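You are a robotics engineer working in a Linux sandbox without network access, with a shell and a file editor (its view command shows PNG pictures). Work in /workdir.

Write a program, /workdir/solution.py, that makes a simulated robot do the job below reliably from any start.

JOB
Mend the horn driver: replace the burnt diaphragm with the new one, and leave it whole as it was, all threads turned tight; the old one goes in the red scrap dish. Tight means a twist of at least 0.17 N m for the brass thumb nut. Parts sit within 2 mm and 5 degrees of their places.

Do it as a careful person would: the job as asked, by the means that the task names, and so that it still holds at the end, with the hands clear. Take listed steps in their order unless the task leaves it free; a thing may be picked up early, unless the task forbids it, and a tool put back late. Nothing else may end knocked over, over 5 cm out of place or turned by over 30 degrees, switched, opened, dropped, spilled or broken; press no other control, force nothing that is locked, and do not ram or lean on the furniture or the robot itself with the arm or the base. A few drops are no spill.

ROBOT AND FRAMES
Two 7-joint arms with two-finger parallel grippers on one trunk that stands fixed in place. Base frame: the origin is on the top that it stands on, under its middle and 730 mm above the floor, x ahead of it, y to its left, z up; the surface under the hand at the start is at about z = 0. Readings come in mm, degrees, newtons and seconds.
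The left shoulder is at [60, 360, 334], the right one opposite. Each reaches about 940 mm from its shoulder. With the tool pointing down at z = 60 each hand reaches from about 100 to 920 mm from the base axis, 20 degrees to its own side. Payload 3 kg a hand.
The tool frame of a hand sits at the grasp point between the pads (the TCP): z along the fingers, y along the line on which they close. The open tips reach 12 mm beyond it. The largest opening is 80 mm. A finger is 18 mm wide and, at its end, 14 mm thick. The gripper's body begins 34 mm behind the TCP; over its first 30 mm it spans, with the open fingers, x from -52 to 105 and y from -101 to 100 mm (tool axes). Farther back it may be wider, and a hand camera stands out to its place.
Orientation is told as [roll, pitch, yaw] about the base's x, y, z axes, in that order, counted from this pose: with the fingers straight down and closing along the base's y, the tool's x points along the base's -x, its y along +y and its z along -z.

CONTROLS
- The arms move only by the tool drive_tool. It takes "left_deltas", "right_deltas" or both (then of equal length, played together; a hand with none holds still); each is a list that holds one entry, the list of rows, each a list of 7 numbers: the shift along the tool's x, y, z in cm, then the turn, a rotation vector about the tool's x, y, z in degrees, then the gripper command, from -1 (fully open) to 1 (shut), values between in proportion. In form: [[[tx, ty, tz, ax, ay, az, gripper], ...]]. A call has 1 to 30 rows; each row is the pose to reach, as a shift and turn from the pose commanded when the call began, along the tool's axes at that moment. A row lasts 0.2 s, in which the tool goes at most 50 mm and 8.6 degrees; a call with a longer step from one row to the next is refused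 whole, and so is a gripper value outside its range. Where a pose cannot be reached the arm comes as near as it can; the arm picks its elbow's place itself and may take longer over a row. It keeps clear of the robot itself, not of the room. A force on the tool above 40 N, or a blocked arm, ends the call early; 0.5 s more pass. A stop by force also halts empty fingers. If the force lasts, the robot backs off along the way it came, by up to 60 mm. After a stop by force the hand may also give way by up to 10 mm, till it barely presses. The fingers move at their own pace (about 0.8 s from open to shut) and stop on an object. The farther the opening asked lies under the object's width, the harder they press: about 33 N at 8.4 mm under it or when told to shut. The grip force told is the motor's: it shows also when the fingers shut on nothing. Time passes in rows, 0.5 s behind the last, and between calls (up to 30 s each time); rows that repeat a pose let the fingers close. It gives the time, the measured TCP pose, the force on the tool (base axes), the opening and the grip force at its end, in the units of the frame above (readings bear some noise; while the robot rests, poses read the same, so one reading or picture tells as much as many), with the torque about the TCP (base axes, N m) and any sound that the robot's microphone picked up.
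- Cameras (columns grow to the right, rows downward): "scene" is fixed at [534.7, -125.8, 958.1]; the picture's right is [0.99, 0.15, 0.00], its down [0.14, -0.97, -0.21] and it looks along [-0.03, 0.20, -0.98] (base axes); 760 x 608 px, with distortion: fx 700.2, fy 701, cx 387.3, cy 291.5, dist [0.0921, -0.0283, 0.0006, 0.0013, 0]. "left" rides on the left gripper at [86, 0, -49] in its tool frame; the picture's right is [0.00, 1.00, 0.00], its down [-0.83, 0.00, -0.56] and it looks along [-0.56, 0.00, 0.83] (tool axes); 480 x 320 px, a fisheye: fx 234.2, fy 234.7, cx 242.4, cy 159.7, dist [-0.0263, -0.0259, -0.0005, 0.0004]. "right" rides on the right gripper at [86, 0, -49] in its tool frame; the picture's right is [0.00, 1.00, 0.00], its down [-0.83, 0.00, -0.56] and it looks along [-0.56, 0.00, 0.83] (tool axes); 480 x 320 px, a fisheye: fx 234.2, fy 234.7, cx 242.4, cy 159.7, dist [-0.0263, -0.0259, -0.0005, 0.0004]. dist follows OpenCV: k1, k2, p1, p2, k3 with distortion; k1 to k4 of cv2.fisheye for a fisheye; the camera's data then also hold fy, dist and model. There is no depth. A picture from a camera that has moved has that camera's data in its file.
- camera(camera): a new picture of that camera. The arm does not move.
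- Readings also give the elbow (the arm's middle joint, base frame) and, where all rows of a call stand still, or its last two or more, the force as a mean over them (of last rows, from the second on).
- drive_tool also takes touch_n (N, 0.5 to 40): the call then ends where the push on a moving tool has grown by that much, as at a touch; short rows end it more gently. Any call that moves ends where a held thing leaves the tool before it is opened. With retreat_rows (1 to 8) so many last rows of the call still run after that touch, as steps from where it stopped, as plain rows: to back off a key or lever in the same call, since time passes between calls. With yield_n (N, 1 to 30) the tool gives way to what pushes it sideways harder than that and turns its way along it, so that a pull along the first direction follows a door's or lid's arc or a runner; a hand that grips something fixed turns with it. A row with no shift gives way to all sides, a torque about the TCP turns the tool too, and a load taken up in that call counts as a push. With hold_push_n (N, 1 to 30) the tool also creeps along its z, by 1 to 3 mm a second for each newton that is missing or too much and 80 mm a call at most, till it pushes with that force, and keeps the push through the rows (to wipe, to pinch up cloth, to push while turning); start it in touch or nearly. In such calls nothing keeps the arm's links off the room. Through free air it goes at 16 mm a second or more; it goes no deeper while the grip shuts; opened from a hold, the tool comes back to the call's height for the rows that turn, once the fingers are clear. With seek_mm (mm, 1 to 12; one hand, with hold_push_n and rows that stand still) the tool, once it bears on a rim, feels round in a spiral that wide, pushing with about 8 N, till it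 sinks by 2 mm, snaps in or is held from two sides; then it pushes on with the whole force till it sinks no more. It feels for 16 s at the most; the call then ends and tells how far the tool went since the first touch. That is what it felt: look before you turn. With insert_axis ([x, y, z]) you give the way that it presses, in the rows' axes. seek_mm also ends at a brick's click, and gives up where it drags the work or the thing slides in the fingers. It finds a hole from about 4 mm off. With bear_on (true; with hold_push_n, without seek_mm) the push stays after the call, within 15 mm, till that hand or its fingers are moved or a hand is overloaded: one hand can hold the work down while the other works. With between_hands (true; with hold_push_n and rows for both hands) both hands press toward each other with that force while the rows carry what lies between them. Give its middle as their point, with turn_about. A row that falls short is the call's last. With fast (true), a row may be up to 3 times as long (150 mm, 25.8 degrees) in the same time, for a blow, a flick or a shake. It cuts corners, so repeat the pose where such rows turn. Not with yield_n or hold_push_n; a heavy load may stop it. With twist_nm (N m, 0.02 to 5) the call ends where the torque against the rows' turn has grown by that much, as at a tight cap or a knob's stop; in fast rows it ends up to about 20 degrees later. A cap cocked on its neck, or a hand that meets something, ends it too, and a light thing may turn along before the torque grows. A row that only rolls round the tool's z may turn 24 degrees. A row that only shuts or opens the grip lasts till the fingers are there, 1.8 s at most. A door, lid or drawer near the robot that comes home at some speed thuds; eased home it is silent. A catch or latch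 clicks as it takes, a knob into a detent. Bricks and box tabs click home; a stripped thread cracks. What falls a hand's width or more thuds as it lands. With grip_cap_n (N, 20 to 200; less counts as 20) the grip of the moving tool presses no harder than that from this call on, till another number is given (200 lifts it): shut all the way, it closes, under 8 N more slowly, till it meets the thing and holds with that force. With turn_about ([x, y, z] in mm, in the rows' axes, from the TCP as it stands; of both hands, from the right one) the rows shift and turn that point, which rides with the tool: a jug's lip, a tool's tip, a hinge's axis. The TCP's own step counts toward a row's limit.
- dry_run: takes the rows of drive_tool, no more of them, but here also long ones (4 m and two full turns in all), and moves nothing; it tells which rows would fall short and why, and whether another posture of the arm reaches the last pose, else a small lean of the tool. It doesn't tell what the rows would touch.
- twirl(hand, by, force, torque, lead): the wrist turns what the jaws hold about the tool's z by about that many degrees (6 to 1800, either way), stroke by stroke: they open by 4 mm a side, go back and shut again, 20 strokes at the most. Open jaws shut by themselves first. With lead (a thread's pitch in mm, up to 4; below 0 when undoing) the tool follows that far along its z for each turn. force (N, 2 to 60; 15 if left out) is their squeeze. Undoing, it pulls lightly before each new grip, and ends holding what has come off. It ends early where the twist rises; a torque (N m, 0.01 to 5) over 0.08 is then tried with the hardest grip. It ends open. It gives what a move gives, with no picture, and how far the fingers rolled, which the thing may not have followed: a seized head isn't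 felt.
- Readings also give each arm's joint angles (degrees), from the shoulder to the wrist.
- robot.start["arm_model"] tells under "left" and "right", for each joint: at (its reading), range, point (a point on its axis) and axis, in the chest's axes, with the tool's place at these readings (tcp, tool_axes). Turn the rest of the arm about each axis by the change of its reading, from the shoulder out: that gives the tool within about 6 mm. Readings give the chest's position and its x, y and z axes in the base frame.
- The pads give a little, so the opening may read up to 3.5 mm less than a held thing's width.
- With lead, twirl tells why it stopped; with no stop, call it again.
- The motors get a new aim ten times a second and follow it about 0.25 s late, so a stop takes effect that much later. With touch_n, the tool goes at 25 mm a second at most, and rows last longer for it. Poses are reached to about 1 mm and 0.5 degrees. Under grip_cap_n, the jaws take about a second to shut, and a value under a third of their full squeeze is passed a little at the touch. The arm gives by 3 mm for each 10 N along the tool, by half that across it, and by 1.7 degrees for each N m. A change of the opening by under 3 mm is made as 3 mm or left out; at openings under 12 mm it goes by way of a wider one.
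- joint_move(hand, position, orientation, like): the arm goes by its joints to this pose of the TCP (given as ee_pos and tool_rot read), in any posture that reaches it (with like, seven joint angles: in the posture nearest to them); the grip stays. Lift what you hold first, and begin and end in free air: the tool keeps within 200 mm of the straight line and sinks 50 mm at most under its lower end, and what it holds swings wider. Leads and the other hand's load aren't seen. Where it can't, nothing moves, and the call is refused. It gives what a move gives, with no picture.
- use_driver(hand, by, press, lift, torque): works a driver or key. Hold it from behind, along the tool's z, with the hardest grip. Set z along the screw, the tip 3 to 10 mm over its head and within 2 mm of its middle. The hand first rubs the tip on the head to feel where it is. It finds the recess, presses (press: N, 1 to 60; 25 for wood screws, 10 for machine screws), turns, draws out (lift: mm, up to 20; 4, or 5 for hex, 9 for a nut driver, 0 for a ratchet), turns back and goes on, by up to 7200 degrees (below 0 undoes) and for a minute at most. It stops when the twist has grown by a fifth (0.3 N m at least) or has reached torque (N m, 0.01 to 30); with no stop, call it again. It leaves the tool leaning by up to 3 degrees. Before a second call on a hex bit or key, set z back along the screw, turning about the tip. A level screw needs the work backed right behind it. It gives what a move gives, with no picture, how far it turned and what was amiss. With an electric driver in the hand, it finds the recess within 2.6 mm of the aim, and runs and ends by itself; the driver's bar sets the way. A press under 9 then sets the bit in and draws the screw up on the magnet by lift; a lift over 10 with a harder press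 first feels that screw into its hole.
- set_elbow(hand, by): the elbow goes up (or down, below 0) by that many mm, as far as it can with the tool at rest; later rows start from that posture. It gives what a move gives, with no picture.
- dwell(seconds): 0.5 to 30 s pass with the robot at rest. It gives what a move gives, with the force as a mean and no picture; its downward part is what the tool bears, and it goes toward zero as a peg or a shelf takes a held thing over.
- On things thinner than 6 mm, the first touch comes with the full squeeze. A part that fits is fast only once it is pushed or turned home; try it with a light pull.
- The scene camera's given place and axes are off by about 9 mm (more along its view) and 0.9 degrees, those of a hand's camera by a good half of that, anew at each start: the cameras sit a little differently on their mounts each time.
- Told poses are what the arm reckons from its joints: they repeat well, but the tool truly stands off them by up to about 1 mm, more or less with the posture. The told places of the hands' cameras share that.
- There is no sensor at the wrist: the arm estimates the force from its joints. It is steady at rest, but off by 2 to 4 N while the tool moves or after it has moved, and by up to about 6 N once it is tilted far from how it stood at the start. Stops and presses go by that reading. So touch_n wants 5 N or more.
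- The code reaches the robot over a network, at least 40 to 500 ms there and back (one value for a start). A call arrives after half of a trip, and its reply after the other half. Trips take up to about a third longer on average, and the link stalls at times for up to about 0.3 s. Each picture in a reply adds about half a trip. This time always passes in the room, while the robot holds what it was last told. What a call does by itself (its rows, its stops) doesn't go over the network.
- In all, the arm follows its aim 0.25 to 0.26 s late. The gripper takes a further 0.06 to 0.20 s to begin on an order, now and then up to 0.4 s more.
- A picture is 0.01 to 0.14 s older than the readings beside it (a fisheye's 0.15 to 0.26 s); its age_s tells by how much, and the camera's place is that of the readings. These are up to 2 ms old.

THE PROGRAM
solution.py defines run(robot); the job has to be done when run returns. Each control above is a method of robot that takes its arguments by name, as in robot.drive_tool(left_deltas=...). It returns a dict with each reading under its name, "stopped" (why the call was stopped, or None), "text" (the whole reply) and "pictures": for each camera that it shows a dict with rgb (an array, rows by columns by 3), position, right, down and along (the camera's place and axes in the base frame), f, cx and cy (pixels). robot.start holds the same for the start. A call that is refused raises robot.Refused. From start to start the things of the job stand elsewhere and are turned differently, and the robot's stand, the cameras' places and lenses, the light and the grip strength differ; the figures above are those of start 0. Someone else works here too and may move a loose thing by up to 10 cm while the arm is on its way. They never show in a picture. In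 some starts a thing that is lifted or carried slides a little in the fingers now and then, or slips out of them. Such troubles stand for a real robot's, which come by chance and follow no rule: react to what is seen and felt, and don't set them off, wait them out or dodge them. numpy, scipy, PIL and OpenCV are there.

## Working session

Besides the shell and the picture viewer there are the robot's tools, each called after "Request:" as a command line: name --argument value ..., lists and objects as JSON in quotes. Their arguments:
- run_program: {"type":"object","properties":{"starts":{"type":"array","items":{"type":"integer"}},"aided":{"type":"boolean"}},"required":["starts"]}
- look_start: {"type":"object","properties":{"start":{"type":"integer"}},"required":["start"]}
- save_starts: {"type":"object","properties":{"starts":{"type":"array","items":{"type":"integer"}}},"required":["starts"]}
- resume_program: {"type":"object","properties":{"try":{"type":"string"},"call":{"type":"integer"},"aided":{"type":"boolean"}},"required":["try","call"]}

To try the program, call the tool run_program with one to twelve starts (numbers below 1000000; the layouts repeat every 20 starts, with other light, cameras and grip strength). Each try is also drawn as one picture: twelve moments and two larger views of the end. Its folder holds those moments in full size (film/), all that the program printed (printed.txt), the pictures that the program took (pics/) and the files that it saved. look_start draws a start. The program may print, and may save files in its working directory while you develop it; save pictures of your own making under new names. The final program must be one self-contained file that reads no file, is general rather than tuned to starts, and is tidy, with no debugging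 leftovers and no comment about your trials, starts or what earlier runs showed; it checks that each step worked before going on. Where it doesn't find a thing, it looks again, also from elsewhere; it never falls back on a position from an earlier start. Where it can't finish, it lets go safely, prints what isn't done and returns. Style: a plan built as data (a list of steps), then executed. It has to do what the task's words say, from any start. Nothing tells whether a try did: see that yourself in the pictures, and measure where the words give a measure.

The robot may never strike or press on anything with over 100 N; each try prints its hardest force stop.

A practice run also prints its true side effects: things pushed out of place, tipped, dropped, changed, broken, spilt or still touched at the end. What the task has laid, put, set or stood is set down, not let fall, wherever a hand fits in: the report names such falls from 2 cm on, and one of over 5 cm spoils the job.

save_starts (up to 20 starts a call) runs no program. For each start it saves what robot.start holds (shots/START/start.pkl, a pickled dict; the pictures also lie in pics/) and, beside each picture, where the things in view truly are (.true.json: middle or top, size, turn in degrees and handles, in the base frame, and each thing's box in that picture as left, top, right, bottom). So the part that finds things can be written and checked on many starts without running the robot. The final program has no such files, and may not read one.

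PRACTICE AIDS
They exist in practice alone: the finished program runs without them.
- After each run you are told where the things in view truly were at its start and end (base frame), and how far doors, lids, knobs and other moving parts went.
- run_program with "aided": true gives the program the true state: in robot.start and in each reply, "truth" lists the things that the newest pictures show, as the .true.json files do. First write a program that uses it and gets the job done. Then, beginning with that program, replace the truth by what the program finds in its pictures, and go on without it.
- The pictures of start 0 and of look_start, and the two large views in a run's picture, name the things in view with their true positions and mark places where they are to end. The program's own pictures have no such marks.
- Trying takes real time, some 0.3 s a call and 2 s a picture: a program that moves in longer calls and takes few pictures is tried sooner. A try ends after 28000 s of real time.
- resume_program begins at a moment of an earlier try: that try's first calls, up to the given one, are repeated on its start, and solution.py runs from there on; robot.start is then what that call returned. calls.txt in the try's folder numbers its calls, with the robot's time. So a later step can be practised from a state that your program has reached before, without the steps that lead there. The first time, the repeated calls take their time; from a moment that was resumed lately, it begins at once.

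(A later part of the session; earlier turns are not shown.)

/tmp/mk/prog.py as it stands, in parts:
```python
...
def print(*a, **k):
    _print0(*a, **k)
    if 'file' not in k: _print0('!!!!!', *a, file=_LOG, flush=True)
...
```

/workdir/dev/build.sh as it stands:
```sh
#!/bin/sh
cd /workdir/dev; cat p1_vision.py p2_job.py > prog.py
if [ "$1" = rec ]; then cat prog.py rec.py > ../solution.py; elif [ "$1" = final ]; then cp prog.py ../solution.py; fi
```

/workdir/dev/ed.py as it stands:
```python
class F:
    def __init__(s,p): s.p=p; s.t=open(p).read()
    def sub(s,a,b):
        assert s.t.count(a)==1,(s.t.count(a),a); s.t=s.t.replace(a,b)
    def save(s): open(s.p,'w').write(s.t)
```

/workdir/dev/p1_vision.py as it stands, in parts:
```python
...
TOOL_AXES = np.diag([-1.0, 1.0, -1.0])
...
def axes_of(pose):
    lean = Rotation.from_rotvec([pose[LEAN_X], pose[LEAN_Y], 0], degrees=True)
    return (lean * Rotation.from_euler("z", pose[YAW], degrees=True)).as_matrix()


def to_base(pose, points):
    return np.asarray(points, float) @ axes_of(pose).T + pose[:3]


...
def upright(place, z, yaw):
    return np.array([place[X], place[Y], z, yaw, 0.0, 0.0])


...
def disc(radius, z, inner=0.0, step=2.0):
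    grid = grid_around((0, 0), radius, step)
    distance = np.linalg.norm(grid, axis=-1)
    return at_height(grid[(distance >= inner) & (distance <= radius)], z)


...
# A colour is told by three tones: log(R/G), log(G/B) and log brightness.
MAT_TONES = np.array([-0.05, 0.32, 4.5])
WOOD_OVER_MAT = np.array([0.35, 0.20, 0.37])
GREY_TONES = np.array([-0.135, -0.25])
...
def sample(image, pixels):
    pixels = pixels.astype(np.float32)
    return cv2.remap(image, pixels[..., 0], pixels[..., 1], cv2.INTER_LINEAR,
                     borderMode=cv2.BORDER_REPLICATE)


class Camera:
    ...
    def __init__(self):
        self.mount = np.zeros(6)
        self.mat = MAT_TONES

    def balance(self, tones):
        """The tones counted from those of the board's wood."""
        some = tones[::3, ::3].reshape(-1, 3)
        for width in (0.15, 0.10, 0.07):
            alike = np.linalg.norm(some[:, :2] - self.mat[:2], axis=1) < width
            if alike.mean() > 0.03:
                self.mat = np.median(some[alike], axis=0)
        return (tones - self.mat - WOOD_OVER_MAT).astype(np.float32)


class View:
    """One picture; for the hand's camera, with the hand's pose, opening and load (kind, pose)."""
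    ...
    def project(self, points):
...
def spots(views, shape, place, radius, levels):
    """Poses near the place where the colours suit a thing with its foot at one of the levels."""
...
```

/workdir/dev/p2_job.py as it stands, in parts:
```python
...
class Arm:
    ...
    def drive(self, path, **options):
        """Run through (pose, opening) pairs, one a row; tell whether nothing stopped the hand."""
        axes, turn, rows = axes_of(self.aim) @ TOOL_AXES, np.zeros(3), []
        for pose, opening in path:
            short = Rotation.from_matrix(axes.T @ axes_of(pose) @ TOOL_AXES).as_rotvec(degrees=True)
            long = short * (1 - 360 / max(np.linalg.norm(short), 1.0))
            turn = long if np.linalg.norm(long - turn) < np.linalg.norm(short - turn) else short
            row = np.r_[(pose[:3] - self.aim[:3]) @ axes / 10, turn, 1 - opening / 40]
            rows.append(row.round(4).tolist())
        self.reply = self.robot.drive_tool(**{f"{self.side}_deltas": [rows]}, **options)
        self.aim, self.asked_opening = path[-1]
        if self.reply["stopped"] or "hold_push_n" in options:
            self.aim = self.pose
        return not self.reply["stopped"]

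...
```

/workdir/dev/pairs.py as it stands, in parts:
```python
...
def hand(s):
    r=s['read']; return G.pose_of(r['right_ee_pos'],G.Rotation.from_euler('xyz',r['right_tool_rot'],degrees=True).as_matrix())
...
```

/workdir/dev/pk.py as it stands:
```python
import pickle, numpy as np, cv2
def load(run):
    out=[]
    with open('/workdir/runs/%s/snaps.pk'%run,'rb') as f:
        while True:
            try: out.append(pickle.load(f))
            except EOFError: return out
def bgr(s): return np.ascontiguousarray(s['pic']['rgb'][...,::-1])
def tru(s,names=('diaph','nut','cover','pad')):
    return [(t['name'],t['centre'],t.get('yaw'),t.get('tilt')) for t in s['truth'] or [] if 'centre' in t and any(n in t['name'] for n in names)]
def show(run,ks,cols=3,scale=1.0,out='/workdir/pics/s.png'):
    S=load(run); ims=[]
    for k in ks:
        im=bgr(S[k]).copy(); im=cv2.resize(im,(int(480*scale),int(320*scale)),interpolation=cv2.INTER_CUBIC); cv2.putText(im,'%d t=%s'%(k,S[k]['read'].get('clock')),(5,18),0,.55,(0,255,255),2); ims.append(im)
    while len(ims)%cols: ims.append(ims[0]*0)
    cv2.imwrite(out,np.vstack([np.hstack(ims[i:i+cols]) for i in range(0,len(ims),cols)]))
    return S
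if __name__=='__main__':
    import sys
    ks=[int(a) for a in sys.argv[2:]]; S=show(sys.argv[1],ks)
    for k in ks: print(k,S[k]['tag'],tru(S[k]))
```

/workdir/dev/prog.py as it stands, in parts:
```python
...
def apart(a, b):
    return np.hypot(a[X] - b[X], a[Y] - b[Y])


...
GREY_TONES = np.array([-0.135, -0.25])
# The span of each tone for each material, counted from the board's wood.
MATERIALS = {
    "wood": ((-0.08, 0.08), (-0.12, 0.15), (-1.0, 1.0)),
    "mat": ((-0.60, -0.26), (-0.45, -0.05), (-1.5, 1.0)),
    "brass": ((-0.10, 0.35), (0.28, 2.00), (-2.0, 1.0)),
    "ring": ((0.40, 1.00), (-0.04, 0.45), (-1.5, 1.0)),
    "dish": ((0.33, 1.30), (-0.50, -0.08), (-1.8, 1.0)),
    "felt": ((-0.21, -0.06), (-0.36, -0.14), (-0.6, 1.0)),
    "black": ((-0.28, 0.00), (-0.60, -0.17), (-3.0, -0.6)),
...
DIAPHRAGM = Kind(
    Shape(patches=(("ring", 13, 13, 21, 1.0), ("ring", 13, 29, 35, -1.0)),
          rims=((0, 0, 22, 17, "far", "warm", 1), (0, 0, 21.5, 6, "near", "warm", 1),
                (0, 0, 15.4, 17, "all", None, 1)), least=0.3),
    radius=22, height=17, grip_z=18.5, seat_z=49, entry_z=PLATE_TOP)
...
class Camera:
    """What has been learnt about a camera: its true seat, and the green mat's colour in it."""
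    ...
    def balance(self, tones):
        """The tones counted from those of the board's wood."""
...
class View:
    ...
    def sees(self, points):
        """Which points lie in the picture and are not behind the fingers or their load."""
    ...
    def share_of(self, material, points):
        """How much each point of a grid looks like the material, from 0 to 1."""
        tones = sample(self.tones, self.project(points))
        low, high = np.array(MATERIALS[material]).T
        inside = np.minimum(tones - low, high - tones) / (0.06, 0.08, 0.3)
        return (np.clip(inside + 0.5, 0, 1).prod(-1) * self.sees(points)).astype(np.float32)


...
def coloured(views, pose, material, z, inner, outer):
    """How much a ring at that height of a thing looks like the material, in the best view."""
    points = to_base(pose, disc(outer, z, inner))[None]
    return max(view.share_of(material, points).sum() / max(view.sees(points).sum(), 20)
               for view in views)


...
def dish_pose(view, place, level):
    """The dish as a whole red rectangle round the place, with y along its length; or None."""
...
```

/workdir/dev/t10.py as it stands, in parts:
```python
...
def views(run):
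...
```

```bash
cd /workdir/runs; sed -n 428,462p 012_start52/log.txt | cut -c1-230; echo; grep -n -B12 -A3 'does not go into' 012_start44/log.txt | cut -c1-250;  echo; grep -n -B12 -A22 'does not go into' 012_start48/log.txt | cut -c1-250
```

```text
362 t 796.8 tighten>_find>find>search>views_of>look>travel>move>move 16  [409.6, -0.4, 134.2] [0.2, 0.0, 45.1] F [-0.4, 0.7, 0.3] T [-0.25, 0.18, -0.06] op 79.5 0.1 j [16, 137, 5]  
363 PIC 76 tighten>_find>find>search>views_of>look>snap
    FOUND s=0.90 c=0.97 near nut [388.6, -21.9, 80.0, 44.9, 0.0, 0.0] | err [-0.4, -0.9, 1.0] true [389.0, -21.0, 86.0] yaw -79.0 tilt 0
===== seat far nut real 2259
364 t 801.1 seat>_find>find>search>views_of>look>travel>move>move 16  [374.0, -131.6, 134.8] [-0.2, -0.1, 164.9] F [0.9, 1.9, 1.4] T [-0.22, 0.45, -0.06] op 79.5 0.1 j [20, 158, -132]  
365 PIC 77 seat>_find>find>search>views_of>look>snap
366 t 805.2 seat>_find>find>search>views_of>look>travel>move>move 17  [424.0, -117.1, 134.4] [0.1, -0.1, 45.0] F [-0.1, -0.3, 0.0] T [0.01, 0.04, -0.17] op 79.5 0.1 j [18, 150, -10]  
367 PIC 78 seat>_find>find>search>views_of>look>snap
    FOUND s=0.94 c=1.00 far nut [401.5, -140.3, 10.0, 45.1, 0.0, 0.0] | err [-0.5, -0.3, 1.0] true [402.0, -140.0, 16.0] yaw -61.0 tilt 0
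368 t 806.9 seat>take>reach_for>travel>move>move 3  [401.7, -140.1, 134.3] [0.1, -0.1, 45.0] F [1.8, 1.7, 0.6] T [-0.27, 0.4, -0.08] op 40.6 0.1 j [18, 155, -13]  
369 t 811.1 seat>take>reach_for>travel>move>move 18 {'touch_n': 10} [401.7, -140.0, 52.1] [0.1, -0.1, 45.0] F [1.4, -0.3, 2.0] T [-0.12, 0.41, -0.11] op 40.6 0.0 j [11, 153, -2]  
370 PIC 79 seat>take>reach_for>snap
!!!!! seat far nut: the far nut is no longer where it was
371 t 812.2 recover>jaws 1  [401.7, -140.0, 52.1] [0.1, -0.1, 45.0] F [1.4, -0.3, 2.0] T [-0.13, 0.41, -0.11] op 52.6 0.0 j [11, 153, -2]  
372 t 814.2 recover>rise>move>move 7  [401.0, -140.0, 134.4] [0.1, -0.1, 45.0] F [0.6, 0.0, -0.3] T [0.0, 0.19, -0.02] op 52.6 0.0 j [19, 155, -13]  
373 t 818.3 seat>_find>find>search>views_of>look>travel>move>move 17  [372.5, -132.4, 134.9] [0.0, 0.1, 165.1] F [1.6, 0.9, -0.3] T [-0.21, 0.21, -0.04] op 79.5 0.2 j [16, 159, -131]  
374 PIC 80 seat>_find>find>search>views_of>look>snap
375 t 822.4 seat>_find>find>search>views_of>look>travel>move>move 17  [423.0, -119.1, 134.4] [-0.1, 0.3, 44.9] F [-1.8, 0.5, 0.4] T [-0.02, 0.15, -0.14] op 79.5 0.0 j [15, 150, -10]  
376 PIC 81 seat>_find>find>search>views_of>look>snap
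    FOUND s=0.98 c=0.99 far nut [358.1, -78.3, 10.0, 45.1, 0.0, 0.0] | err [0.1, -0.3, 1.0] true [358.0, -78.0, 16.0] yaw -60.0 tilt 0
377 t 826.1 seat>take>reach_for>travel>move>move 10  [358.5, -88.0, 134.2] [0.0, -19.9, 90.1] F [2.3, -0.6, 0.7] T [-0.05, 0.52, -0.09] op 40.6 0.1 j [22, 158, -100]  
378 t 830.3 seat>take>reach_for>travel>move>move 18 {'touch_n': 10} [358.3, -88.0, 51.9] [0.0, -19.9, 90.1] F [1.0, 0.2, 1.9] T [-0.15, 0.16, 0.11] op 40.6 0.1 j [25, 149, -130]  
379 PIC 82 seat>take>reach_for>snap
380 t 832.5 seat>take>reach_for>move>move 7 {'touch_n': 8} [358.2, -80.6, 31.1] [0.0, -19.9, 90.1] F [0.1, 0.6, 2.6] T [-0.28, 0.21, -0.08] op 40.6 0.0 j [23, 145, -138]  
381 t 834.3 seat>take>reach_for>move>move 6 {'touch_n': 6} [358.4, -78.2, 25.7] [0.0, -19.9, 90.1] F [1.5, 0.1, 1.5] T [-0.2, 0.23, -0.08] op 40.6 0.2 j [23, 144, -141]  
    REACHED far nut [358.1, -78.2, 10.0, 45.1, 0.0, 0.0] | err [0.1, -0.2, 1.0] true [358.0, -78.0, 16.0] yaw -60.0 tilt 0
382 t 835.9 seat>take>jaws 1 {'grip_cap_n': 21.0} [358.4, -78.2, 25.6] [0.0, -19.9, 90.1] F [1.4, 0.1, 1.5] T [-0.2, 0.21, -0.08] op 24.4 21.6 j [23, 144, -141]  
383 t 837.3 seat>take>move>move 4 {'touch_n': 15} [358.1, -78.7, 33.3] [0.0, -19.9, 90.1] F [-0.3, -0.4, 0.0] T [0.13, 0.09, -0.04] op 24.4 21.1 j [23, 146, -137]  
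384 t 839.5 seat>take>rise>move>move 8  [358.3, -79.0, 134.6] [0.0, -19.9, 90.1] F [1.6, 1.1, -1.0] T [0.01, 0.42, 0.0] op 24.4 22.0 j [20, 157, -98]  
385 t 842.1 seat>lay_aside>look_before>look>travel>move>move 10  [422.5, -117.9, 134.0] [0.1, 0.0, 45.0] F [0.0, 0.9, 0.3] T [-0.31, 0.27, -0.13] op 24.4 21.5 j [13, 150, -10]  
386 PIC 83 seat>lay_aside>look_before>look>snap
387 t 843.9 seat>lay_aside>set_down>travel>move>move 4  [401.0, -139.6, 134.3] [-0.3, -19.9, 45.0] F [0.4, -0.2, 0.6] T [-0.02, 0.26, -0.27] op 24.4 22.0 j [17, 160, -66]  
388 t 848.5 seat>lay_aside>set_down>travel>move>move 20 {'touch_n': 10} [401.4, -139.2, 37.1] [-0.1, -20.0, 45.0] F [0.0, -0.1, 1.4] T [-0.17, 0.33, 0.07] op 24.4 22.0 j [-5, 141, -137]  
389 t 849.3 seat>lay_aside>set_down>travel>move>move 1 {'touch_n': 10} [401.4, -139.6, 37.2] [-0.2, -20.0, 45.0] F [0.2, -0.2, 1.2] T [-0.16, 0.33, 0.08] op 24.4 21.8 j [-5, 141, -137]  
390 t 853.0 seat>lay_aside>set_down>move>move 20 {'touch_n': 6} [400.9, -139.3, 25.8] [-0.1, -20.0, 45.0] F [0.4, 0.1, 1.5] T [-0.28, 0.16, -0.07] op 24.4 21.5 j [-8, 140, -138] STOP stopped in row 16 (right hand): the force on th

282-243 PIC 54 seat>find_driver>search>views_of>look>snap
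283-    DRIVER [416.0, 8.0, 0.7, 45.6, 0.0, 0.0] ([416.0, 8.0, 51.0], 45.0) mount [-4.1, -2.9, -5.3, 0.0, 0.2, 0.4]
284-244 PIC 55 seat>measure_slide>snap
285-    HOLD [-0.0, 0.0, -16.0, 0.0, -0.1, 0.1]
286-    HELD felt pad [436.6, 28.7, 118.3, 45.7, -0.3, -0.0] | err [0.6, 0.8, 0.3] true [436.0, 28.0, 124.0] yaw 32.0 tilt 0
287-245 t 656.9 seat>travel>move>move 2  [416.3, 7.6, 134.8] [-0.1, 0.1, 45.7] F [1.8, 0.8, -1.7] T [-0.09, 0.18, 0.0] op 27.7 18.0 j [14, 135, 5]  
288-246 t 659.9 seat>travel>move>move 10 {'touch_n': 10} [416.5, 7.5, 94.5] [-0.1, 0.1, 45.8] F [0.7, -0.4, -1.3] T [0.02, -0.02, 0.08] op 27.7 17.4 j [13, 135, 7]  
289-247 t 662.4 seat>move>move 7 {'touch_n': 6} [416.0, 7.5, 86.2] [-0.1, 0.1, 45.3] F [0.7, -0.5, -0.1] T [-0.02, -0.08, 0.06] op 27.0 20.3 j [12, 135, 8]  
290-248 t 663.8 seat>settle>move 2  [416.0, 7.5, 86.3] [-0.1, 0.1, 45.3] F [0.6, -0.4, -0.2] T [-0.03, -0.08, 0.06] op 27.0 19.7 j [12, 135, 8]  
291-249 t 665.2 seat>settle>move 2  [416.4, 8.3, 86.2] [-0.1, 0.1, 45.3] F [0.6, -0.4, -0.4] T [-0.02, -0.06, 0.15] op 27.0 20.2 j [12, 134, 8]  
292-250 t 667.5 seat>move>move 11 {'touch_n': 6} [416.7, 8.6, 83.4] [-0.1, 0.1, 45.3] F [0.2, -0.3, -0.4] T [-0.02, 0.03, 0.05] op 27.0 20.2 j [12, 134, 8] STOP stopped in row 6 (right hand): the force on the tool changed by as much as was asked; the
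293-251 t 675.8 seat>seek 2 {'hold_push_n': 8, 'seek_mm': 4} [415.6, 12.9, 82.2] [-0.1, 0.2, 46.0] F [0.8, -1.3, -1.3] T [0.06, -0.06, -0.03] op 27.0 19.9 j [12, 134, 8] STOP stopped in row 2 (right hand): it sank and bears again, or is held from two
294:!!!!! seat felt pad: the felt pad does not go into its place
295-252 t 677.8 recover>rise>move>move 5  [415.6, 12.7, 134.8] [-0.1, 0.2, 46.0] F [0.9, -0.9, -0.9] T [0.02, -0.04, -0.04] op 27.0 20.2 j [15, 134, 5]  
296-253 t 679.9 seat>lay_aside>look_before>look>travel>move>move 5  [372.9, -79.1, 135.2] [-0.1, 0.0, 45.5] F [-0.3, -0.4, -1.5] T [-0.07, 0.06, -0.01] op 27.0 20.7 j [15, 153, -3]  
297-254 PIC 56 seat>lay_aside>look_before>look>snap

327-275 t 605.1 seat>find_driver>search>views_of>look>travel>move>move 16  [437.6, 27.6, 134.9] [0.1, 0.1, 45.4] F [-1.7, -0.2, 0.0] T [-0.05, -0.14, -0.05] op 53.3 21.3 j [1, 129, 0]  
328-276 PIC 62 seat>find_driver>search>views_of>look>snap
329-    DRIVER [416.8, 6.1, 0.7, 44.9, 0.0, 0.0] ([417.0, 7.0, 51.0], 45.0) mount [-0.4, -5.9, 4.1, -0.1, 0.2, -0.3]
330-277 PIC 63 seat>measure_slide>snap
331-    HOLD [-0.0, 0.0, -18.4, -0.1, 0.1, -0.3]
332-    HELD cover [437.5, 27.6, 116.5, 45.3, 0.3, 0.0] | err [-0.5, -0.5, 2.5] true [438.0, 28.0, 126.0] yaw 49.0 tilt 0
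333-278 t 607.2 seat>travel>move>move 2  [416.4, 6.5, 134.9] [-0.4, 0.3, 44.9] F [0.2, 0.0, 0.5] T [0.15, 0.29, -0.05] op 53.3 21.5 j [1, 135, 2]  
334-279 t 608.7 seat>travel>move>move 4 {'touch_n': 10} [416.5, 6.7, 123.0] [-0.4, 0.2, 44.9] F [-0.2, -0.2, -0.5] T [-0.14, -0.02, 0.23] op 53.3 22.1 j [1, 135, 2]  
335-280 t 610.7 seat>move>move 7 {'touch_n': 6} [416.5, 7.0, 115.4] [-0.4, 0.3, 44.9] F [-0.8, -1.0, -0.4] T [0.0, 0.01, 0.16] op 53.3 21.4 j [1, 135, 2]  
336-281 t 611.8 seat>settle>move 2  [417.2, 6.2, 115.1] [-0.4, 0.3, 44.9] F [-0.2, -0.5, 0.2] T [-0.06, 0.04, 0.11] op 53.3 20.8 j [1, 135, 2]  
337-282 t 613.7 seat>move>move 20 {'touch_n': 6} [417.2, 6.0, 112.0] [-0.4, 0.3, 44.9] F [-1.1, -1.0, 1.5] T [-0.03, -0.2, 0.12] op 53.3 21.8 j [1, 135, 2] STOP stopped in row 6 (right hand): the force on the tool changed by as much as was asked; the
338-283 t 617.7 seat>seek 2 {'hold_push_n': 8, 'seek_mm': 4} [420.0, 6.4, 106.5] [-0.3, 0.9, 44.1] F [-0.7, 0.2, 0.4] T [-0.09, -0.1, 0.1] op 53.3 21.5 j [1, 134, 2] STOP stopped in row 2 (right hand): it sank and bears again, or is held from two sid
339:!!!!! seat cover: the cover does not go into its place
340-284 t 619.0 recover>rise>move>move 3  [420.0, 6.4, 135.1] [-0.3, 0.9, 44.1] F [-0.7, -1.2, -0.5] T [-0.02, 0.01, -0.13] op 53.3 21.0 j [1, 134, 2]  
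341-285 t 620.8 seat>lay_aside>look_before>look>travel>move>move 5  [307.0, -32.7, 134.6] [0.1, -0.2, 45.0] F [-0.8, -0.8, -0.2] T [0.14, -0.02, -0.06] op 53.3 21.1 j [5, 155, 8]  
342-286 PIC 64 seat>lay_aside>look_before>look>snap
343-287 t 622.4 seat>lay_aside>set_down>travel>move>move 3  [285.8, -53.7, 134.3] [-0.3, 0.2, 44.9] F [-1.0, -0.8, 0.5] T [0.15, 0.19, -0.11] op 53.3 21.1 j [6, 160, 8]  
344-288 t 627.0 seat>lay_aside>set_down>travel>move>move 20 {'touch_n': 10} [285.8, -53.7, 40.2] [-0.3, 0.2, 44.9] F [0.2, -0.9, 0.6] T [0.04, 0.12, 0.11] op 53.3 21.0 j [3, 157, 14]  
345-289 t 630.5 seat>lay_aside>set_down>move>move 20 {'touch_n': 6} [285.9, -53.4, 29.9] [-0.3, 0.2, 44.9] F [-0.1, -1.5, 1.6] T [0.16, 0.2, -0.09] op 53.2 21.4 j [2, 157, 14] STOP stopped in row 14 (right hand): the force on the tool changed by as m
346-290 t 631.5 seat>lay_aside>set_down>release>jaws 1  [285.9, -53.4, 29.8] [-0.3, 0.2, 44.9] F [-0.3, -1.2, 0.9] T [0.09, 0.18, -0.08] op 65.2 0.0 j [2, 157, 14]  
347-291 t 633.2 seat>lay_aside>set_down>release>move>move 5  [285.8, -53.5, 54.2] [-0.3, 0.2, 44.9] F [-0.5, -0.4, -0.4] T [0.05, -0.05, -0.21] op 65.2 0.1 j [4, 158, 13]  
348-292 t 635.1 seat>lay_aside>set_down>release>jaws 1 {'grip_cap_n': 21.0} [285.8, -53.4, 54.1] [-0.3, 0.2, 44.9] F [-0.4, -0.3, -0.4] T [0.02, -0.04, -0.22] op 41.2 0.1 j [4, 158, 13]  
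349-293 t 637.1 seat>lay_aside>set_down>release>rise>move>move 7  [286.3, -53.9, 134.8] [-0.3, 0.2, 44.9] F [-0.9, -0.7, -0.1] T [-0.04, -0.01, -0.31] op 41.2 0.0 j [7, 160, 8]  
350-294 t 641.2 seat>_find>find>search>views_of>look>travel>move>move 17  [257.5, -46.8, 134.9] [-0.1, -0.4, 165.2] F [-0.8, -1.5, 1.4] T [0.39, -0.04, -0.1] op 79.9 0.1 j [1, 162, -108]  
351-295 PIC 65 seat>_find>find>search>views_of>look>snap
352-296 t 645.6 seat>_find>find>search>views_of>look>travel>move>move 17  [307.4, -33.1, 134.7] [0.1, 0.0, 45.1] F [-0.3, -0.5, 0.8] T [-0.15, -0.08, -0.11] op 79.9 0.0 j [7, 155, 7]  
353-297 PIC 66 seat>_find>find>search>views_of>look>snap
354-    FOUND s=0.94 c=1.00 cover [289.5, -57.3, 9.7, 50.5, 0.0, 0.0] | err [0.5, -0.3, 0.7] true [289.0, -57.0, 21.0] yaw 51.0 tilt 0
355-298 t 648.2 seat>take>reach_for>travel>move>move 3  [289.9, -57.4, 135.0] [0.2, -0.2, 50.7] F [-0.2, -1.2, 0.7] T [0.13, 0.19, -0.23] op 70.0 0.1 j [7, 160, 1]  
356-299 t 652.3 seat>take>reach_for>travel>move>move 17 {'touch_n': 10} [290.2, -57.9, 55.6] [0.2, -0.1, 50.7] F [0.2, -2.0, 0.6] T [0.17, 0.11, -0.01] op 70.0 0.1 j [2, 158, 3]  
357-300 PIC 67 seat>take>reach_for>snap
358-301 t 654.6 seat>take>reach_for>move>move 7 {'touch_n': 8} [289.7, -57.9, 34.2] [0.2, -0.1, 50.7] F [-0.1, -2.0, 0.6] T [0.2, 0.15, 0.0] op 70.0 0.0 j [2, 158, 4]  
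359-302 t 656.3 seat>take>reach_for>move>move 5 {'touch_n': 6} [289.9, -57.5, 27.9] [0.2, -0.1, 50.7] F [-0.6, -1.2, 1.1] T [0.09, 0.03, 0.03] op 70.0 0.1 j [1, 157, 4]  
360-303 t 657.3 seat>take>reach_for>settle>move 2  [289.9, -57.5, 28.0] [0.2, -0.1, 50.7] F [-0.5, -1.2, 1.0] T [0.1, 0.04, 0.04] op 70.0 0.0 j [1, 157, 4]  
361-304 t 658.4 seat>take>reach_for>settle>move 2  [288.7, -57.5, 27.7] [0.2, -0.1, 50.7] F [-0.7, -1.3, 0.4] T [0.11, -0.02, -0.02] op 70.0 0.1 j [1, 157, 4]  
```

```bash
cd /workdir/runs; grep -n 'STOP' 012_start46/log.txt 012_start49/log.txt | grep -v 'as much as was asked' | cut -c1-420; echo; grep -c 'seek' 012_start*/log.txt; grep -h -B1 'seek' 012_start*/log.txt | cut -c1-200 | grep -v '^--'
```

```text
012_start46/log.txt:82:72 t 226.2 park>lay_aside>look_before>look>travel>move>move 5  [424.9, -110.7, 135.4] [-0.1, -0.2, 51.6] F [-1.8, 2.0, 0.4] T [-0.17, -0.15, -0.01] op 2.2 0.0 j [47, 149, -11] STOP stopped in row 4 (right hand): the held thing left the tool; the commanded pose is now the measured one 
012_start46/log.txt:159:138 t 357.5 park>lay_aside>set_down>travel>move>move 20 {'touch_n': 10} [352.4, -99.7, 107.9] [-0.3, -0.2, 45.2] F [-1.5, 1.6, 1.3] T [-0.15, -0.2, 0.1] op 19.2 0.0 j [22, 158, -1] STOP stopped in row 6 (right hand): the held thing left the tool; the commanded pose is now the measured one 
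012_start46/log.txt:261:226 t 549.8 seat>seek 2 {'hold_push_n': 8, 'seek_mm': 4} [417.8, 7.9, 67.3] [0.1, -0.2, 45.0] F [-2.2, 0.5, 3.1] T [-0.01, -0.18, 0.0] op 43.2 19.2 j [8, 134, 6] STOP stopped in row 2 (right hand): the force on the tool passed its limit at 40 N (the readings are from after the stop); the commanded pose is now the measured one 
012_start46/log.txt:323:274 t 651.2 centre>jaws 1 {'grip_cap_n': 21.0} [417.5, 8.0, 80.6] [0.3, 0.0, 90.2] F [-3.7, 2.8, 0.3] T [-0.21, -0.37, 0.08] op 37.0 1.5 j [15, 134, -36] STOP stopped in row 1 (right hand): the held thing left the tool; the commanded pose is now the measured one 
012_start49/log.txt:218:189 t 429.9 seat>seek 2 {'hold_push_n': 8, 'seek_mm': 4} [417.3, 7.5, 67.1] [0.1, 0.3, 44.9] F [-0.2, -2.7, 4.0] T [-0.06, 0.16, -0.01] op 43.3 19.9 j [17, 134, 12] STOP stopped in row 2 (right hand): the force on the tool passed its limit at 40 N (the readings are from after the stop); the commanded pose is now the measured one 

012_start41/log.txt:0
012_start43/log.txt:1
012_start44/log.txt:2
012_start45/log.txt:0
012_start46/log.txt:1
012_start47/log.txt:1
012_start48/log.txt:1
012_start49/log.txt:1
012_start50/log.txt:0
012_start52/log.txt:1
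012_start53/log.txt:0
012_start55/log.txt:0
251 t 606.7 seat>move>move 20 {'touch_n': 6} [417.7, 7.2, 108.1] [0.6, 0.4, 44.9] F [-2.5, -0.4, 0.6] T [0.05, -0.3, 0.03] op 53.6 20.9 j [22, 134, 9] STOP stopped in row 8 (right hand): the force on 
252 t 626.3 seat>seek 2 {'hold_push_n': 8, 'seek_mm': 4} [412.8, 6.2, 73.2] [0.0, 0.5, 45.0] F [3.3, -11.3, 6.7] T [0.22, 0.08, -0.09] op 53.6 21.3 j [19, 134, 13]  
218 t 586.4 seat>move>move 13 {'touch_n': 6} [417.1, 7.9, 72.1] [-0.3, 0.2, 45.5] F [1.3, 0.9, -0.5] T [-0.08, 0.12, 0.02] op 42.9 17.7 j [9, 134, 7] STOP stopped in row 8 (right hand): the force on t
219 t 594.8 seat>seek 2 {'hold_push_n': 8, 'seek_mm': 4} [416.7, 9.0, 67.6] [0.1, 0.0, 46.9] F [1.6, 0.1, -0.8] T [-0.06, 0.05, -0.02] op 42.2 20.7 j [10, 134, 6] STOP stopped in row 2 (right hand): i
250 t 667.5 seat>move>move 11 {'touch_n': 6} [416.7, 8.6, 83.4] [-0.1, 0.1, 45.3] F [0.2, -0.3, -0.4] T [-0.02, 0.03, 0.05] op 27.0 20.2 j [12, 134, 8] STOP stopped in row 6 (right hand): the force on
251 t 675.8 seat>seek 2 {'hold_push_n': 8, 'seek_mm': 4} [415.6, 12.9, 82.2] [-0.1, 0.2, 46.0] F [0.8, -1.3, -1.3] T [0.06, -0.06, -0.03] op 27.0 19.9 j [12, 134, 8] STOP stopped in row 2 (right hand)
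225 t 544.3 seat>move>move 13 {'touch_n': 6} [418.0, 8.8, 71.4] [0.3, -0.2, 45.1] F [-0.7, 0.6, 1.6] T [0.01, -0.2, 0.05] op 43.2 20.1 j [9, 134, 6] STOP stopped in row 8 (right hand): the force on th
226 t 549.8 seat>seek 2 {'hold_push_n': 8, 'seek_mm': 4} [417.8, 7.9, 67.3] [0.1, -0.2, 45.0] F [-2.2, 0.5, 3.1] T [-0.01, -0.18, 0.0] op 43.2 19.2 j [8, 134, 6] STOP stopped in row 2 (right hand): th
321 t 665.8 seat>move>move 14 {'touch_n': 6} [389.2, -20.7, 101.5] [-0.1, 0.1, 45.8] F [-1.3, -0.1, 0.6] T [0.03, -0.19, 0.04] op 24.2 18.3 j [118, 139, -34] STOP stopped in row 10 (right hand): the f
322 t 672.5 seat>seek 2 {'hold_push_n': 8, 'seek_mm': 4} [385.3, -25.4, 99.2] [-0.1, -0.1, 44.1] F [-4.8, 0.8, 0.4] T [0.12, -0.02, -0.18] op 23.9 22.2 j [118, 140, -33] STOP stopped in row 2 (right h
282 t 613.7 seat>move>move 20 {'touch_n': 6} [417.2, 6.0, 112.0] [-0.4, 0.3, 44.9] F [-1.1, -1.0, 1.5] T [-0.03, -0.2, 0.12] op 53.3 21.8 j [1, 135, 2] STOP stopped in row 6 (right hand): the force on
283 t 617.7 seat>seek 2 {'hold_push_n': 8, 'seek_mm': 4} [420.0, 6.4, 106.5] [-0.3, 0.9, 44.1] F [-0.7, 0.2, 0.4] T [-0.09, -0.1, 0.1] op 53.3 21.5 j [1, 134, 2] STOP stopped in row 2 (right hand): it
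188 t 427.7 seat>move>move 13 {'touch_n': 6} [417.6, 7.7, 71.3] [-0.4, 0.0, 44.9] F [-0.4, -2.4, 0.3] T [0.23, 0.15, 0.14] op 43.3 19.9 j [17, 134, 13] STOP stopped in row 8 (right hand): the force on
189 t 429.9 seat>seek 2 {'hold_push_n': 8, 'seek_mm': 4} [417.3, 7.5, 67.1] [0.1, 0.3, 44.9] F [-0.2, -2.7, 4.0] T [-0.06, 0.16, -0.01] op 43.3 19.9 j [17, 134, 12] STOP stopped in row 2 (right hand):
188 t 420.7 seat>move>move 13 {'touch_n': 6} [416.4, 5.0, 75.2] [-0.4, 0.1, 45.2] F [-0.9, 0.2, 2.0] T [0.01, -0.03, 0.02] op 42.6 18.2 j [15, 134, 11] STOP stopped in row 7 (right hand): the force on
189 t 428.5 seat>seek 2 {'hold_push_n': 8, 'seek_mm': 4} [414.7, 5.3, 69.8] [-0.3, -0.3, 45.5] F [0.1, 0.2, 1.5] T [0.0, 0.17, -0.03] op 42.0 20.4 j [15, 135, 11] STOP stopped in row 2 (right hand): i
```

```bash
cd /workdir/dev; cat > t33.py <<'E'
import pk,glob,os,pickle,numpy as np,cv2
import prog as G
np.set_printoptions(precision=2,suppress=True,linewidth=170)
def tones(pic):
    rgb=cv2.GaussianBlur(pic['rgb'].astype(np.float32),(0,0),0.6); r,g,b=np.log(rgb+5).transpose(2,0,1)
    return np.dstack([r-g,g-b,np.log(rgb.mean(2)+5)])
def greenest(t,q):
    some=t[::3,::3].reshape(-1,3); lit=some[some[:,2]>3.3]
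    g=lit[:,1]-2*lit[:,0]
    m=m0=np.median(lit[g>np.percentile(g,q)],axis=0)
    for w in (.1,.07,.07):
        a=np.linalg.norm(some[:,:2]-m[:2],axis=1)<w; m=np.median(some[a],axis=0)
    return m,a.mean(),m0
items=[]
for r in sorted(glob.glob('../runs/0[01]*/snaps.pk')):
    f=open(r,'rb'); a=pickle.load(f); b=pickle.load(f)
    if a['cam']=='scene': items+= [(r[8:19],'scene',a['pic']),(r[8:19],'right',b['pic'])]
for r in sorted(glob.glob('../shots/*/start.pkl')):
    s=pickle.load(open(r,'rb')); items+=[(r[9:-10],c,p) for c,p in s['pictures'].items()]
R={}
for n,c,p in items:
    t=tones(p); m,a,m0=greenest(t,85); cam=G.Camera(); cam.balance(t); R.setdefault(c,[]).append(np.r_[m,a,m0-m])
    if np.linalg.norm(cam.mat[:2]-m[:2])>0.02: print(n,c,m,round(a,2),cam.mat)
for c in R: A=np.array(R[c]); print(c,len(A),'\n',A.mean(0),A.std(0),'\n',A.min(0),A.max(0))
E
python t33.py
```

```text
012_start50 right [0.1  0.41 4.33] 0.23 [-0.05  0.32  4.5 ]
109 scene [-0.14  0.19  4.68] 0.18 [-0.1   0.28  4.42]
scene 74 
 [-0.05  0.3   4.54  0.29 -0.01  0.01 -0.06] [0.03 0.04 0.14 0.05 0.   0.01 0.06] 
 [-0.14  0.19  4.25  0.15 -0.02  0.   -0.27] [0.03 0.44 4.98 0.41 0.   0.05 0.01]
right 74 
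 [-0.04  0.32  4.45  0.17 -0.01  0.    0.  ] [0.03 0.03 0.15 0.04 0.01 0.01 0.05] 
 [-0.12  0.18  4.01  0.07 -0.04 -0.04 -0.14] [0.1  0.41 4.8  0.23 0.   0.01 0.3 ]
left 40 
 [-0.05  0.31  4.61  0.29 -0.01  0.01 -0.01] [0.04 0.04 0.12 0.04 0.   0.   0.02] 
 [-0.12  0.2   4.38  0.17 -0.02 -0.   -0.1 ] [0.04 0.37 4.85 0.35 0.   0.02 0.04]
```

```bash
cd /workdir/dev; python - <<'E'
from ed import F
j=F('p1_vision.py')
j.sub('''MAT_TONES = np.array([-0.05, 0.32, 4.5])
''','')
j.sub('''        self.mat = MAT_TONES
''','''        self.mat = None
''')
j.sub('''        for width in (0.15, 0.10, 0.07):
''','''        if self.mat is None:
            lit = some[some[:, 2] > 3.3]
            green = lit[:, 1] - 2 * lit[:, 0]
            self.mat = np.median(lit[green > np.percentile(green, 85)], axis=0)
        for width in (0.10, 0.07, 0.07):
''')
j.save()
j=F('p2_job.py')
j.sub('''            short = Rotation.from_matrix(axes.T @ axes_of(pose) @ TOOL_AXES).as_rotvec(degrees=True)
            long = short * (1 - 360 / max(np.linalg.norm(short), 1.0))
            turn = long if np.linalg.norm(long - turn) < np.linalg.norm(short - turn) else short
''','''            short = Rotation.from_matrix(axes.T @ axes_of(pose) @ TOOL_AXES).as_rotvec(degrees=True)
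            past_half_turn = np.linalg.norm(short - turn) > 90
            turn = short * (1 - 360 / np.linalg.norm(short)) if past_half_turn else short
''')
j.save()
E
./build.sh; cat > t34.py <<'E'
import pickle,numpy as np,prog as G
np.set_printoptions(precision=2,suppress=True)
s=pickle.load(open('../shots/109/start.pkl','rb')); cam=G.Camera(); v=G.View(s['pictures']['scene'],cam)
print(cam.mat, G.spots([v],G.MAGNET,G.upright((450,0),0,0),400,[0]))
pts=G.to_base(G.upright((417,7),0,45),G.disc(100,9,85))[None]
print(np.median(G.sample(v.tones,v.project(pts))[0],0))
E
python t34.py; python pk.py 012_start41 $(grep PIC ../runs/012_start41/log.txt | awk '$3>=36 && $3<=44 {print $3}') | cut -c1-150; sed -n 185,206p ../runs/012_start41/log.txt | cut -c1-170
```

```text
[-0.14  0.19  4.68] [array([433.,  16.,   0.,   0.,   0.,   0.])]
[ 0.06  0.12 -0.22]
36 seat>_find>find>search>likely_places>look>snap [('new diaphragm', [605.0, -13.0, 9.0], 69.0, 0), ('felt pad', [352.0, -102.0, 15.0], 45.0, 0), ('dr
37 seat>_find>find>search>likely_places>look>snap [('new diaphragm', [605.0, -13.0, 9.0], 69.0, 0), ('driver cover', [285.0, -55.0, 21.0], 45.0, 0), (
38 seat>_find>find>search>likely_places>look>snap [('new diaphragm', [605.0, -13.0, 9.0], 69.0, 0), ('driver cover', [285.0, -55.0, 21.0], 45.0, 0), (
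39 seat>_find>find>search>likely_places>look>snap [('new diaphragm', [605.0, -13.0, 9.0], 69.0, 0), ('felt pad', [352.0, -102.0, 15.0], 45.0, 0), ('dr
40 seat>_find>find>search>likely_places>look>snap [('new diaphragm', [605.0, -13.0, 9.0], 69.0, 0), ('felt pad', [352.0, -102.0, 15.0], 45.0, 0), ('dr
41 seat>_find>find>search>views_of>look>snap [('new diaphragm', [605.0, -13.0, 9.0], 69.0, 0), ('felt pad', [352.0, -102.0, 15.0], 45.0, 0), ('driver 
42 seat>_find>find>search>views_of>look>snap [('new diaphragm', [605.0, -13.0, 9.0], 69.0, 0), ('driver cover', [285.0, -55.0, 21.0], 45.0, 0), ('bras
43 seat>_find>find>search>likely_places>look>snap [('new diaphragm', [605.0, -13.0, 9.0], 69.0, 0), ('felt pad', [352.0, -102.0, 15.0], 45.0, 0), ('dr
44 seat>_find>find>search>likely_places>look>snap [('new diaphragm', [605.0, -13.0, 9.0], 69.0, 0), ('felt pad', [352.0, -102.0, 15.0], 45.0, 0), ('dr
161 t 380.2 seat>_find>find>search>likely_places>look>travel>move>move 10  [415.4, 4.8, 229.6] [0.3, -0.2, 45.7] F [0.6, 1.5, -0.6] T [-0.14, -0.05, 0.01] op 79.8 0.1 j [
162 PIC 32 seat>_find>find>search>likely_places>look>snap
163 t 384.5 seat>_find>find>search>views_of>look>travel>move>move 17  [547.2, 165.4, 134.9] [-0.1, -0.1, 165.8] F [1.8, 2.4, -0.5] T [-0.15, 0.1, 0.0] op 79.8 0.1 j [34, 
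164 PIC 33 seat>_find>find>search>views_of>look>snap
165 t 388.9 seat>_find>find>search>views_of>look>travel>move>move 17  [597.3, 179.7, 135.1] [0.2, 0.1, 45.5] F [2.6, 2.1, -0.6] T [-0.38, 0.18, 0.03] op 79.8 0.1 j [12, 6
166 PIC 34 seat>_find>find>search>views_of>look>snap
167 t 395.3 seat>_find>find>search>likely_places>look>travel>move>move 20  [438.8, 27.0, 216.4] [-0.1, 0.2, -157.7] F [2.1, 2.0, 0.0] T [-0.24, 0.16, 0.0] op 79.8 0.0 j [
168 t 396.7 seat>_find>find>search>likely_places>look>travel>move>move 4  [415.5, 4.5, 229.6] [-0.3, 0.0, -134.4] F [2.5, 2.1, -0.4] T [-0.17, 0.13, -0.04] op 79.8 0.1 j 
169 PIC 35 seat>_find>find>search>likely_places>look>snap
170 t 401.7 seat>_find>find>search>likely_places>look>travel>move>move 20  [373.7, -113.1, 229.2] [0.1, -0.5, 69.1] F [0.8, 1.7, 0.5] T [-0.17, 0.1, -0.04] op 79.8 0.0 j 
171 t 403.1 seat>_find>find>search>likely_places>look>travel>move>move 4  [367.7, -130.3, 229.4] [0.2, -0.2, 45.6] F [2.0, 1.4, 0.9] T [-0.18, 0.18, 0.03] op 79.8 0.0 j [
172 PIC 36 seat>_find>find>search>likely_places>look>snap
173 t 406.5 seat>_find>find>search>likely_places>look>travel>move>move 12  [577.2, 84.6, 229.7] [0.1, -0.2, 45.7] F [1.6, 1.7, -0.5] T [-0.17, 0.01, 0.03] op 79.8 0.1 j [
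174 PIC 37 seat>_find>find>search>likely_places>look>snap
175 t 408.7 seat>_find>find>search>likely_places>look>travel>move>move 6  [610.9, 204.9, 230.1] [0.1, -0.2, 45.7] F [1.0, 0.3, -0.9] T [-0.15, -0.04, 0.01] op 79.8 0.1 j 
176 PIC 38 seat>_find>find>search>likely_places>look>snap
177 t 413.6 seat>_find>find>search>likely_places>look>travel>move>move 20  [610.4, 205.6, 230.4] [-0.2, 0.0, -157.4] F [0.3, 2.3, -0.3] T [-0.27, -0.15, 0.08] op 79.8 0.1
178 t 415.1 seat>_find>find>search>likely_places>look>travel>move>move 4  [610.6, 205.6, 230.2] [-0.2, -0.1, -134.3] F [-0.2, 2.0, -1.1] T [-0.32, -0.1, -0.01] op 79.8 0.
179 PIC 39 seat>_find>find>search>likely_places>look>snap
!!!!! seat new diaphragm: the new diaphragm was not found
180 t 416.2 recover>jaws 1  [610.6, 205.6, 230.1] [-0.2, -0.1, -134.4] F [-0.2, 2.1, -1.1] T [-0.32, -0.1, -0.01] op 79.8 0.0 j [140, 44, -190]  
181 t 419.9 seat>_find>find>search>likely_places>look>travel>move>move 15  [415.7, 5.7, 228.6] [-0.1, -0.1, 115.6] F [2.7, 1.2, -1.3] T [-0.1, 0.17, -0.06] op 79.8 0.0 j 
```

```bash
cd /workdir/dev; cat > t35.py <<'E'
import t10,glob,os,pickle,numpy as np,prog as G,sys
out={}
for r in sorted(glob.glob('../runs/008_*')+glob.glob('../runs/01[012]_*')):
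    run=os.path.basename(r)
    try: S,V=t10.views(run)
    except Exception as e: print(run,e); continue
    ring=[];dish=[];old=[];wood=[]
    for s in S:
        if s['cam']!='right' or s['k']<6 or s['held']: continue
        v=V[s['k']]
        for t in s['truth'] or []:
            if 'centre' not in t: continue
            c=np.array(t['centre'],float)
            if 'diaph' in t['name'] and c[2]<40 and (t.get('tilt') or 0)<10:
                pts=G.to_base(G.upright(c,c[2]-8.5,0),G.disc(21,17,16.5,1.5))[None]; m=v.sees(pts)
                if m.mean()>.9: (ring if 'new' in t['name'] else old).append(np.r_[np.median(G.sample(v.tones,v.project(pts))[m],0),v.hand[2]])
            if 'dish' in t['name']:
                pts=G.to_base(G.upright(c,13,0),G.disc(40,0,28))[None]; m=v.sees(pts)
                if m.mean()>.9: dish.append(np.r_[np.median(G.sample(v.tones,v.project(pts))[m],0),v.hand[2]])
    out[run]=dict(ring=np.array(ring),old=np.array(old),dish=np.array(dish))
pickle.dump(out,open('tones.pkl','wb'))
E
python t35.py; cat > t36.py <<'E'
import pickle,numpy as np,cv2
o=pickle.load(open('tones.pkl','rb'))
im=np.full((700,900,3),255,np.uint8)
P=lambda a,b:(int(50+a*700),int(350-b*700))
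for a in np.arange(0,1.21,.1): cv2.line(im,P(a,-.5),P(a,.5),(220,220,220)); cv2.putText(im,'%.1f'%a,P(a,-.47),0,.4,(0,0,0))
for b in np.arange(-.4,.51,.1): cv2.line(im,P(0,b),P(1.2,b),(220,220,220)); cv2.putText(im,'%.1f'%b,P(-.06,b),0,.4,(0,0,0))
for run,d in o.items():
    for k,c in (('ring',(0,160,0)),('old',(0,0,0)),('dish',(0,0,255))):
        for t in d[k]: cv2.circle(im,P(t[0],t[1]),4 if run=='012_start41' else 2,(255,0,0) if run=='012_start41' and k=='ring' else c,-1 if t[3]>180 else 1)
cv2.rectangle(im,P(.4,-.04),P(1,.45),(0,160,0)); cv2.rectangle(im,P(.33,-.5),P(1.3,-.08),(0,0,255))
cv2.imwrite('../pics/s.png',im)
E
python t36.py
```

```text
010_start20 [Errno 2] No such file or directory: '/workdir/runs/010_start20/snaps.pk'
```

View /workdir/pics/s.png

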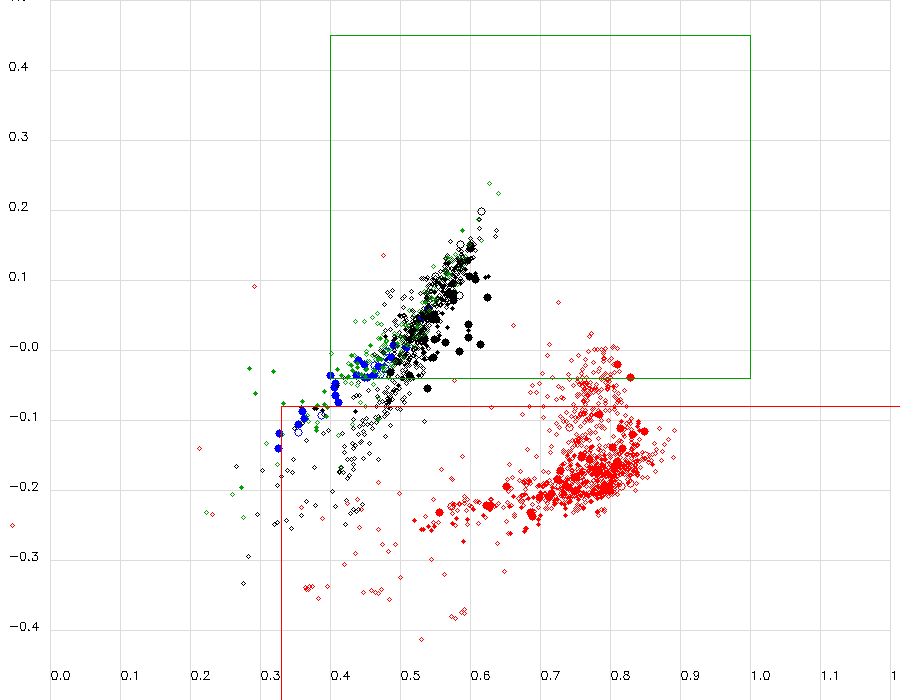

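```bash
cd /workdir/dev; cp prog.py prog_old.py; python - <<'E'
from ed import F
j=F('p1_vision.py')
j.sub('''# The span of each tone for each material, counted from the board's wood.
''','''# The span of each tone for each material, counted from the board's wood. Two reds differ
# most in a fourth number: the first tone less the second.
''')
j.sub('''    "ring": ((0.40, 1.00), (-0.04, 0.45), (-1.5, 1.0)),
    "dish": ((0.33, 1.30), (-0.50, -0.08), (-1.8, 1.0)),
''','''    "ring": ((0.27, 0.90), (-0.25, 0.45), (-1.5, 1.0), (0.26, 0.65)),
    "dish": ((0.33, 1.30), (-0.50, 0.08), (-1.8, 1.0), (0.65, 2.00)),
''')
j.sub('''        low, high = np.array(MATERIALS[material]).T
        inside = np.minimum(tones - low, high - tones) / (0.06, 0.08, 0.3)
''','''        low, high = np.array(MATERIALS[material]).T
        tones = np.dstack([tones, tones[..., 0] - tones[..., 1]])[..., :len(low)]
        inside = np.minimum(tones - low, high - tones) / (0.06, 0.08, 0.3, 0.08)[:len(low)]
''')
j.save()
E
./build.sh; cat > t37.py <<'E'
import t10,glob,os,pickle,numpy as np,prog as G,prog_old as O,sys
R={'new':[], 'old':[]}; D={'new':[], 'old':[]}; C={'new':[], 'old':[]}
for r in sorted(glob.glob('../runs/008_*')+glob.glob('../runs/01[12]_*')):
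    run=os.path.basename(r); S,V=t10.views(run)
    for s in S:
        if s['cam']!='right' or s['k']<6: continue
        v=V[s['k']]; T={t['name']:t for t in s['truth'] or [] if 'centre' in t}
        vo=O.View.__new__(O.View); vo.__dict__=v.__dict__
        if 'likely_places' in s['tag'] and 'new diaphragm' in T and s['tag'].startswith('seat'):
            c=np.array(T['new diaphragm']['centre'],float)
            if c[2]<40 and v.sees(G.to_base(G.upright(c,c[2],0),G.disc(24,0))).all() and G.apart(c,v.hand)<230:
                for k,M,w in (('new',G,v),('old',O,vo)):
                    sp=M.spots([w],M.DIAPHRAGM.shape,G.upright(v.hand,0,0),240,[9]); R[k].append((any(G.apart(c,p)<20 for p in sp),len(sp)))
        d=[t for n,t in T.items() if 'dish' in n]
        if d and 'find_dish' in s['tag'] and 'views_of' in s['tag']:
            c=np.array(d[0]['centre'],float)
            for k,M,w in (('new',G,v),('old',O,vo)):
                p=M.dish_pose(w,G.upright(c,0,0),0.5); D[k].append(np.nan if p is None else G.apart(p,c))
        if d and s['tag'].startswith('scrap>look_before'):
            c=np.array(d[0]['centre'],float)
            for k,M,w in (('new',G,v),('old',O,vo)): C[k].append(M.coloured([w],G.upright(c,13,0),'dish',0,0,36))
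for k in R: print(k,len(R[k]),np.mean(R[k],0),'dish',len(D[k]),np.isnan(D[k]).sum(),np.nanpercentile(D[k],[50,90,100]),'floor',np.sort(C[k])[:5])
E
python t37.py; cat t31.py
```

```text
new 54 [1. 2.] dish 70 0 [1.         1.58112532 2.00001526] floor [1. 1. 1. 1. 1.]
old 54 [0.98148148 2.09259259] dish 70 0 [1.36757658 4.12310563 5.22014234] floor [0.97968491 0.99174664 0.99350438 0.9957665  0.99915978]
import pairs,numpy as np,sys
import prog as G
from collections import Counter
np.set_printoptions(precision=1,suppress=True,linewidth=170)
for kind in ('PAD','DIAPHRAGM','COVER','NUT'):
  n=0; S=[]
  for p in pairs.get(kind):
    c=np.array(p['true']['centre']); K=getattr(G,kind)
    if c[2]>50 and c[2]!=72: continue
    j=G.Job.__new__(G.Job); j.driver=p['driver']; part=G.Part('x',K,shiny={'new':True,'bur':False}.get(p['name'][:3])); j.parts={}
    pose,share=G.fit_lying(p['views'],K.lying_shape,G.upright(c+(5,-4,0),c[2]-K.height/2,45))
    ok=j.may_be(part,p['views'],pose); r=j.at_rest(part,p['views'],pose); e=G.to_base(r,(0,0,K.height/2))-c; n+=1; S.append(share)
    if not ok or share<0.68 or abs(G.tilt_of(r)-p['true']['tilt'])>4 or np.linalg.norm(e)>2: print(p['run'],p['k'],p['name'],ok,round(share,2),round(G.tilt_of(r)),p['true']['tilt'],e)
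  print(kind,n,min(S))
```

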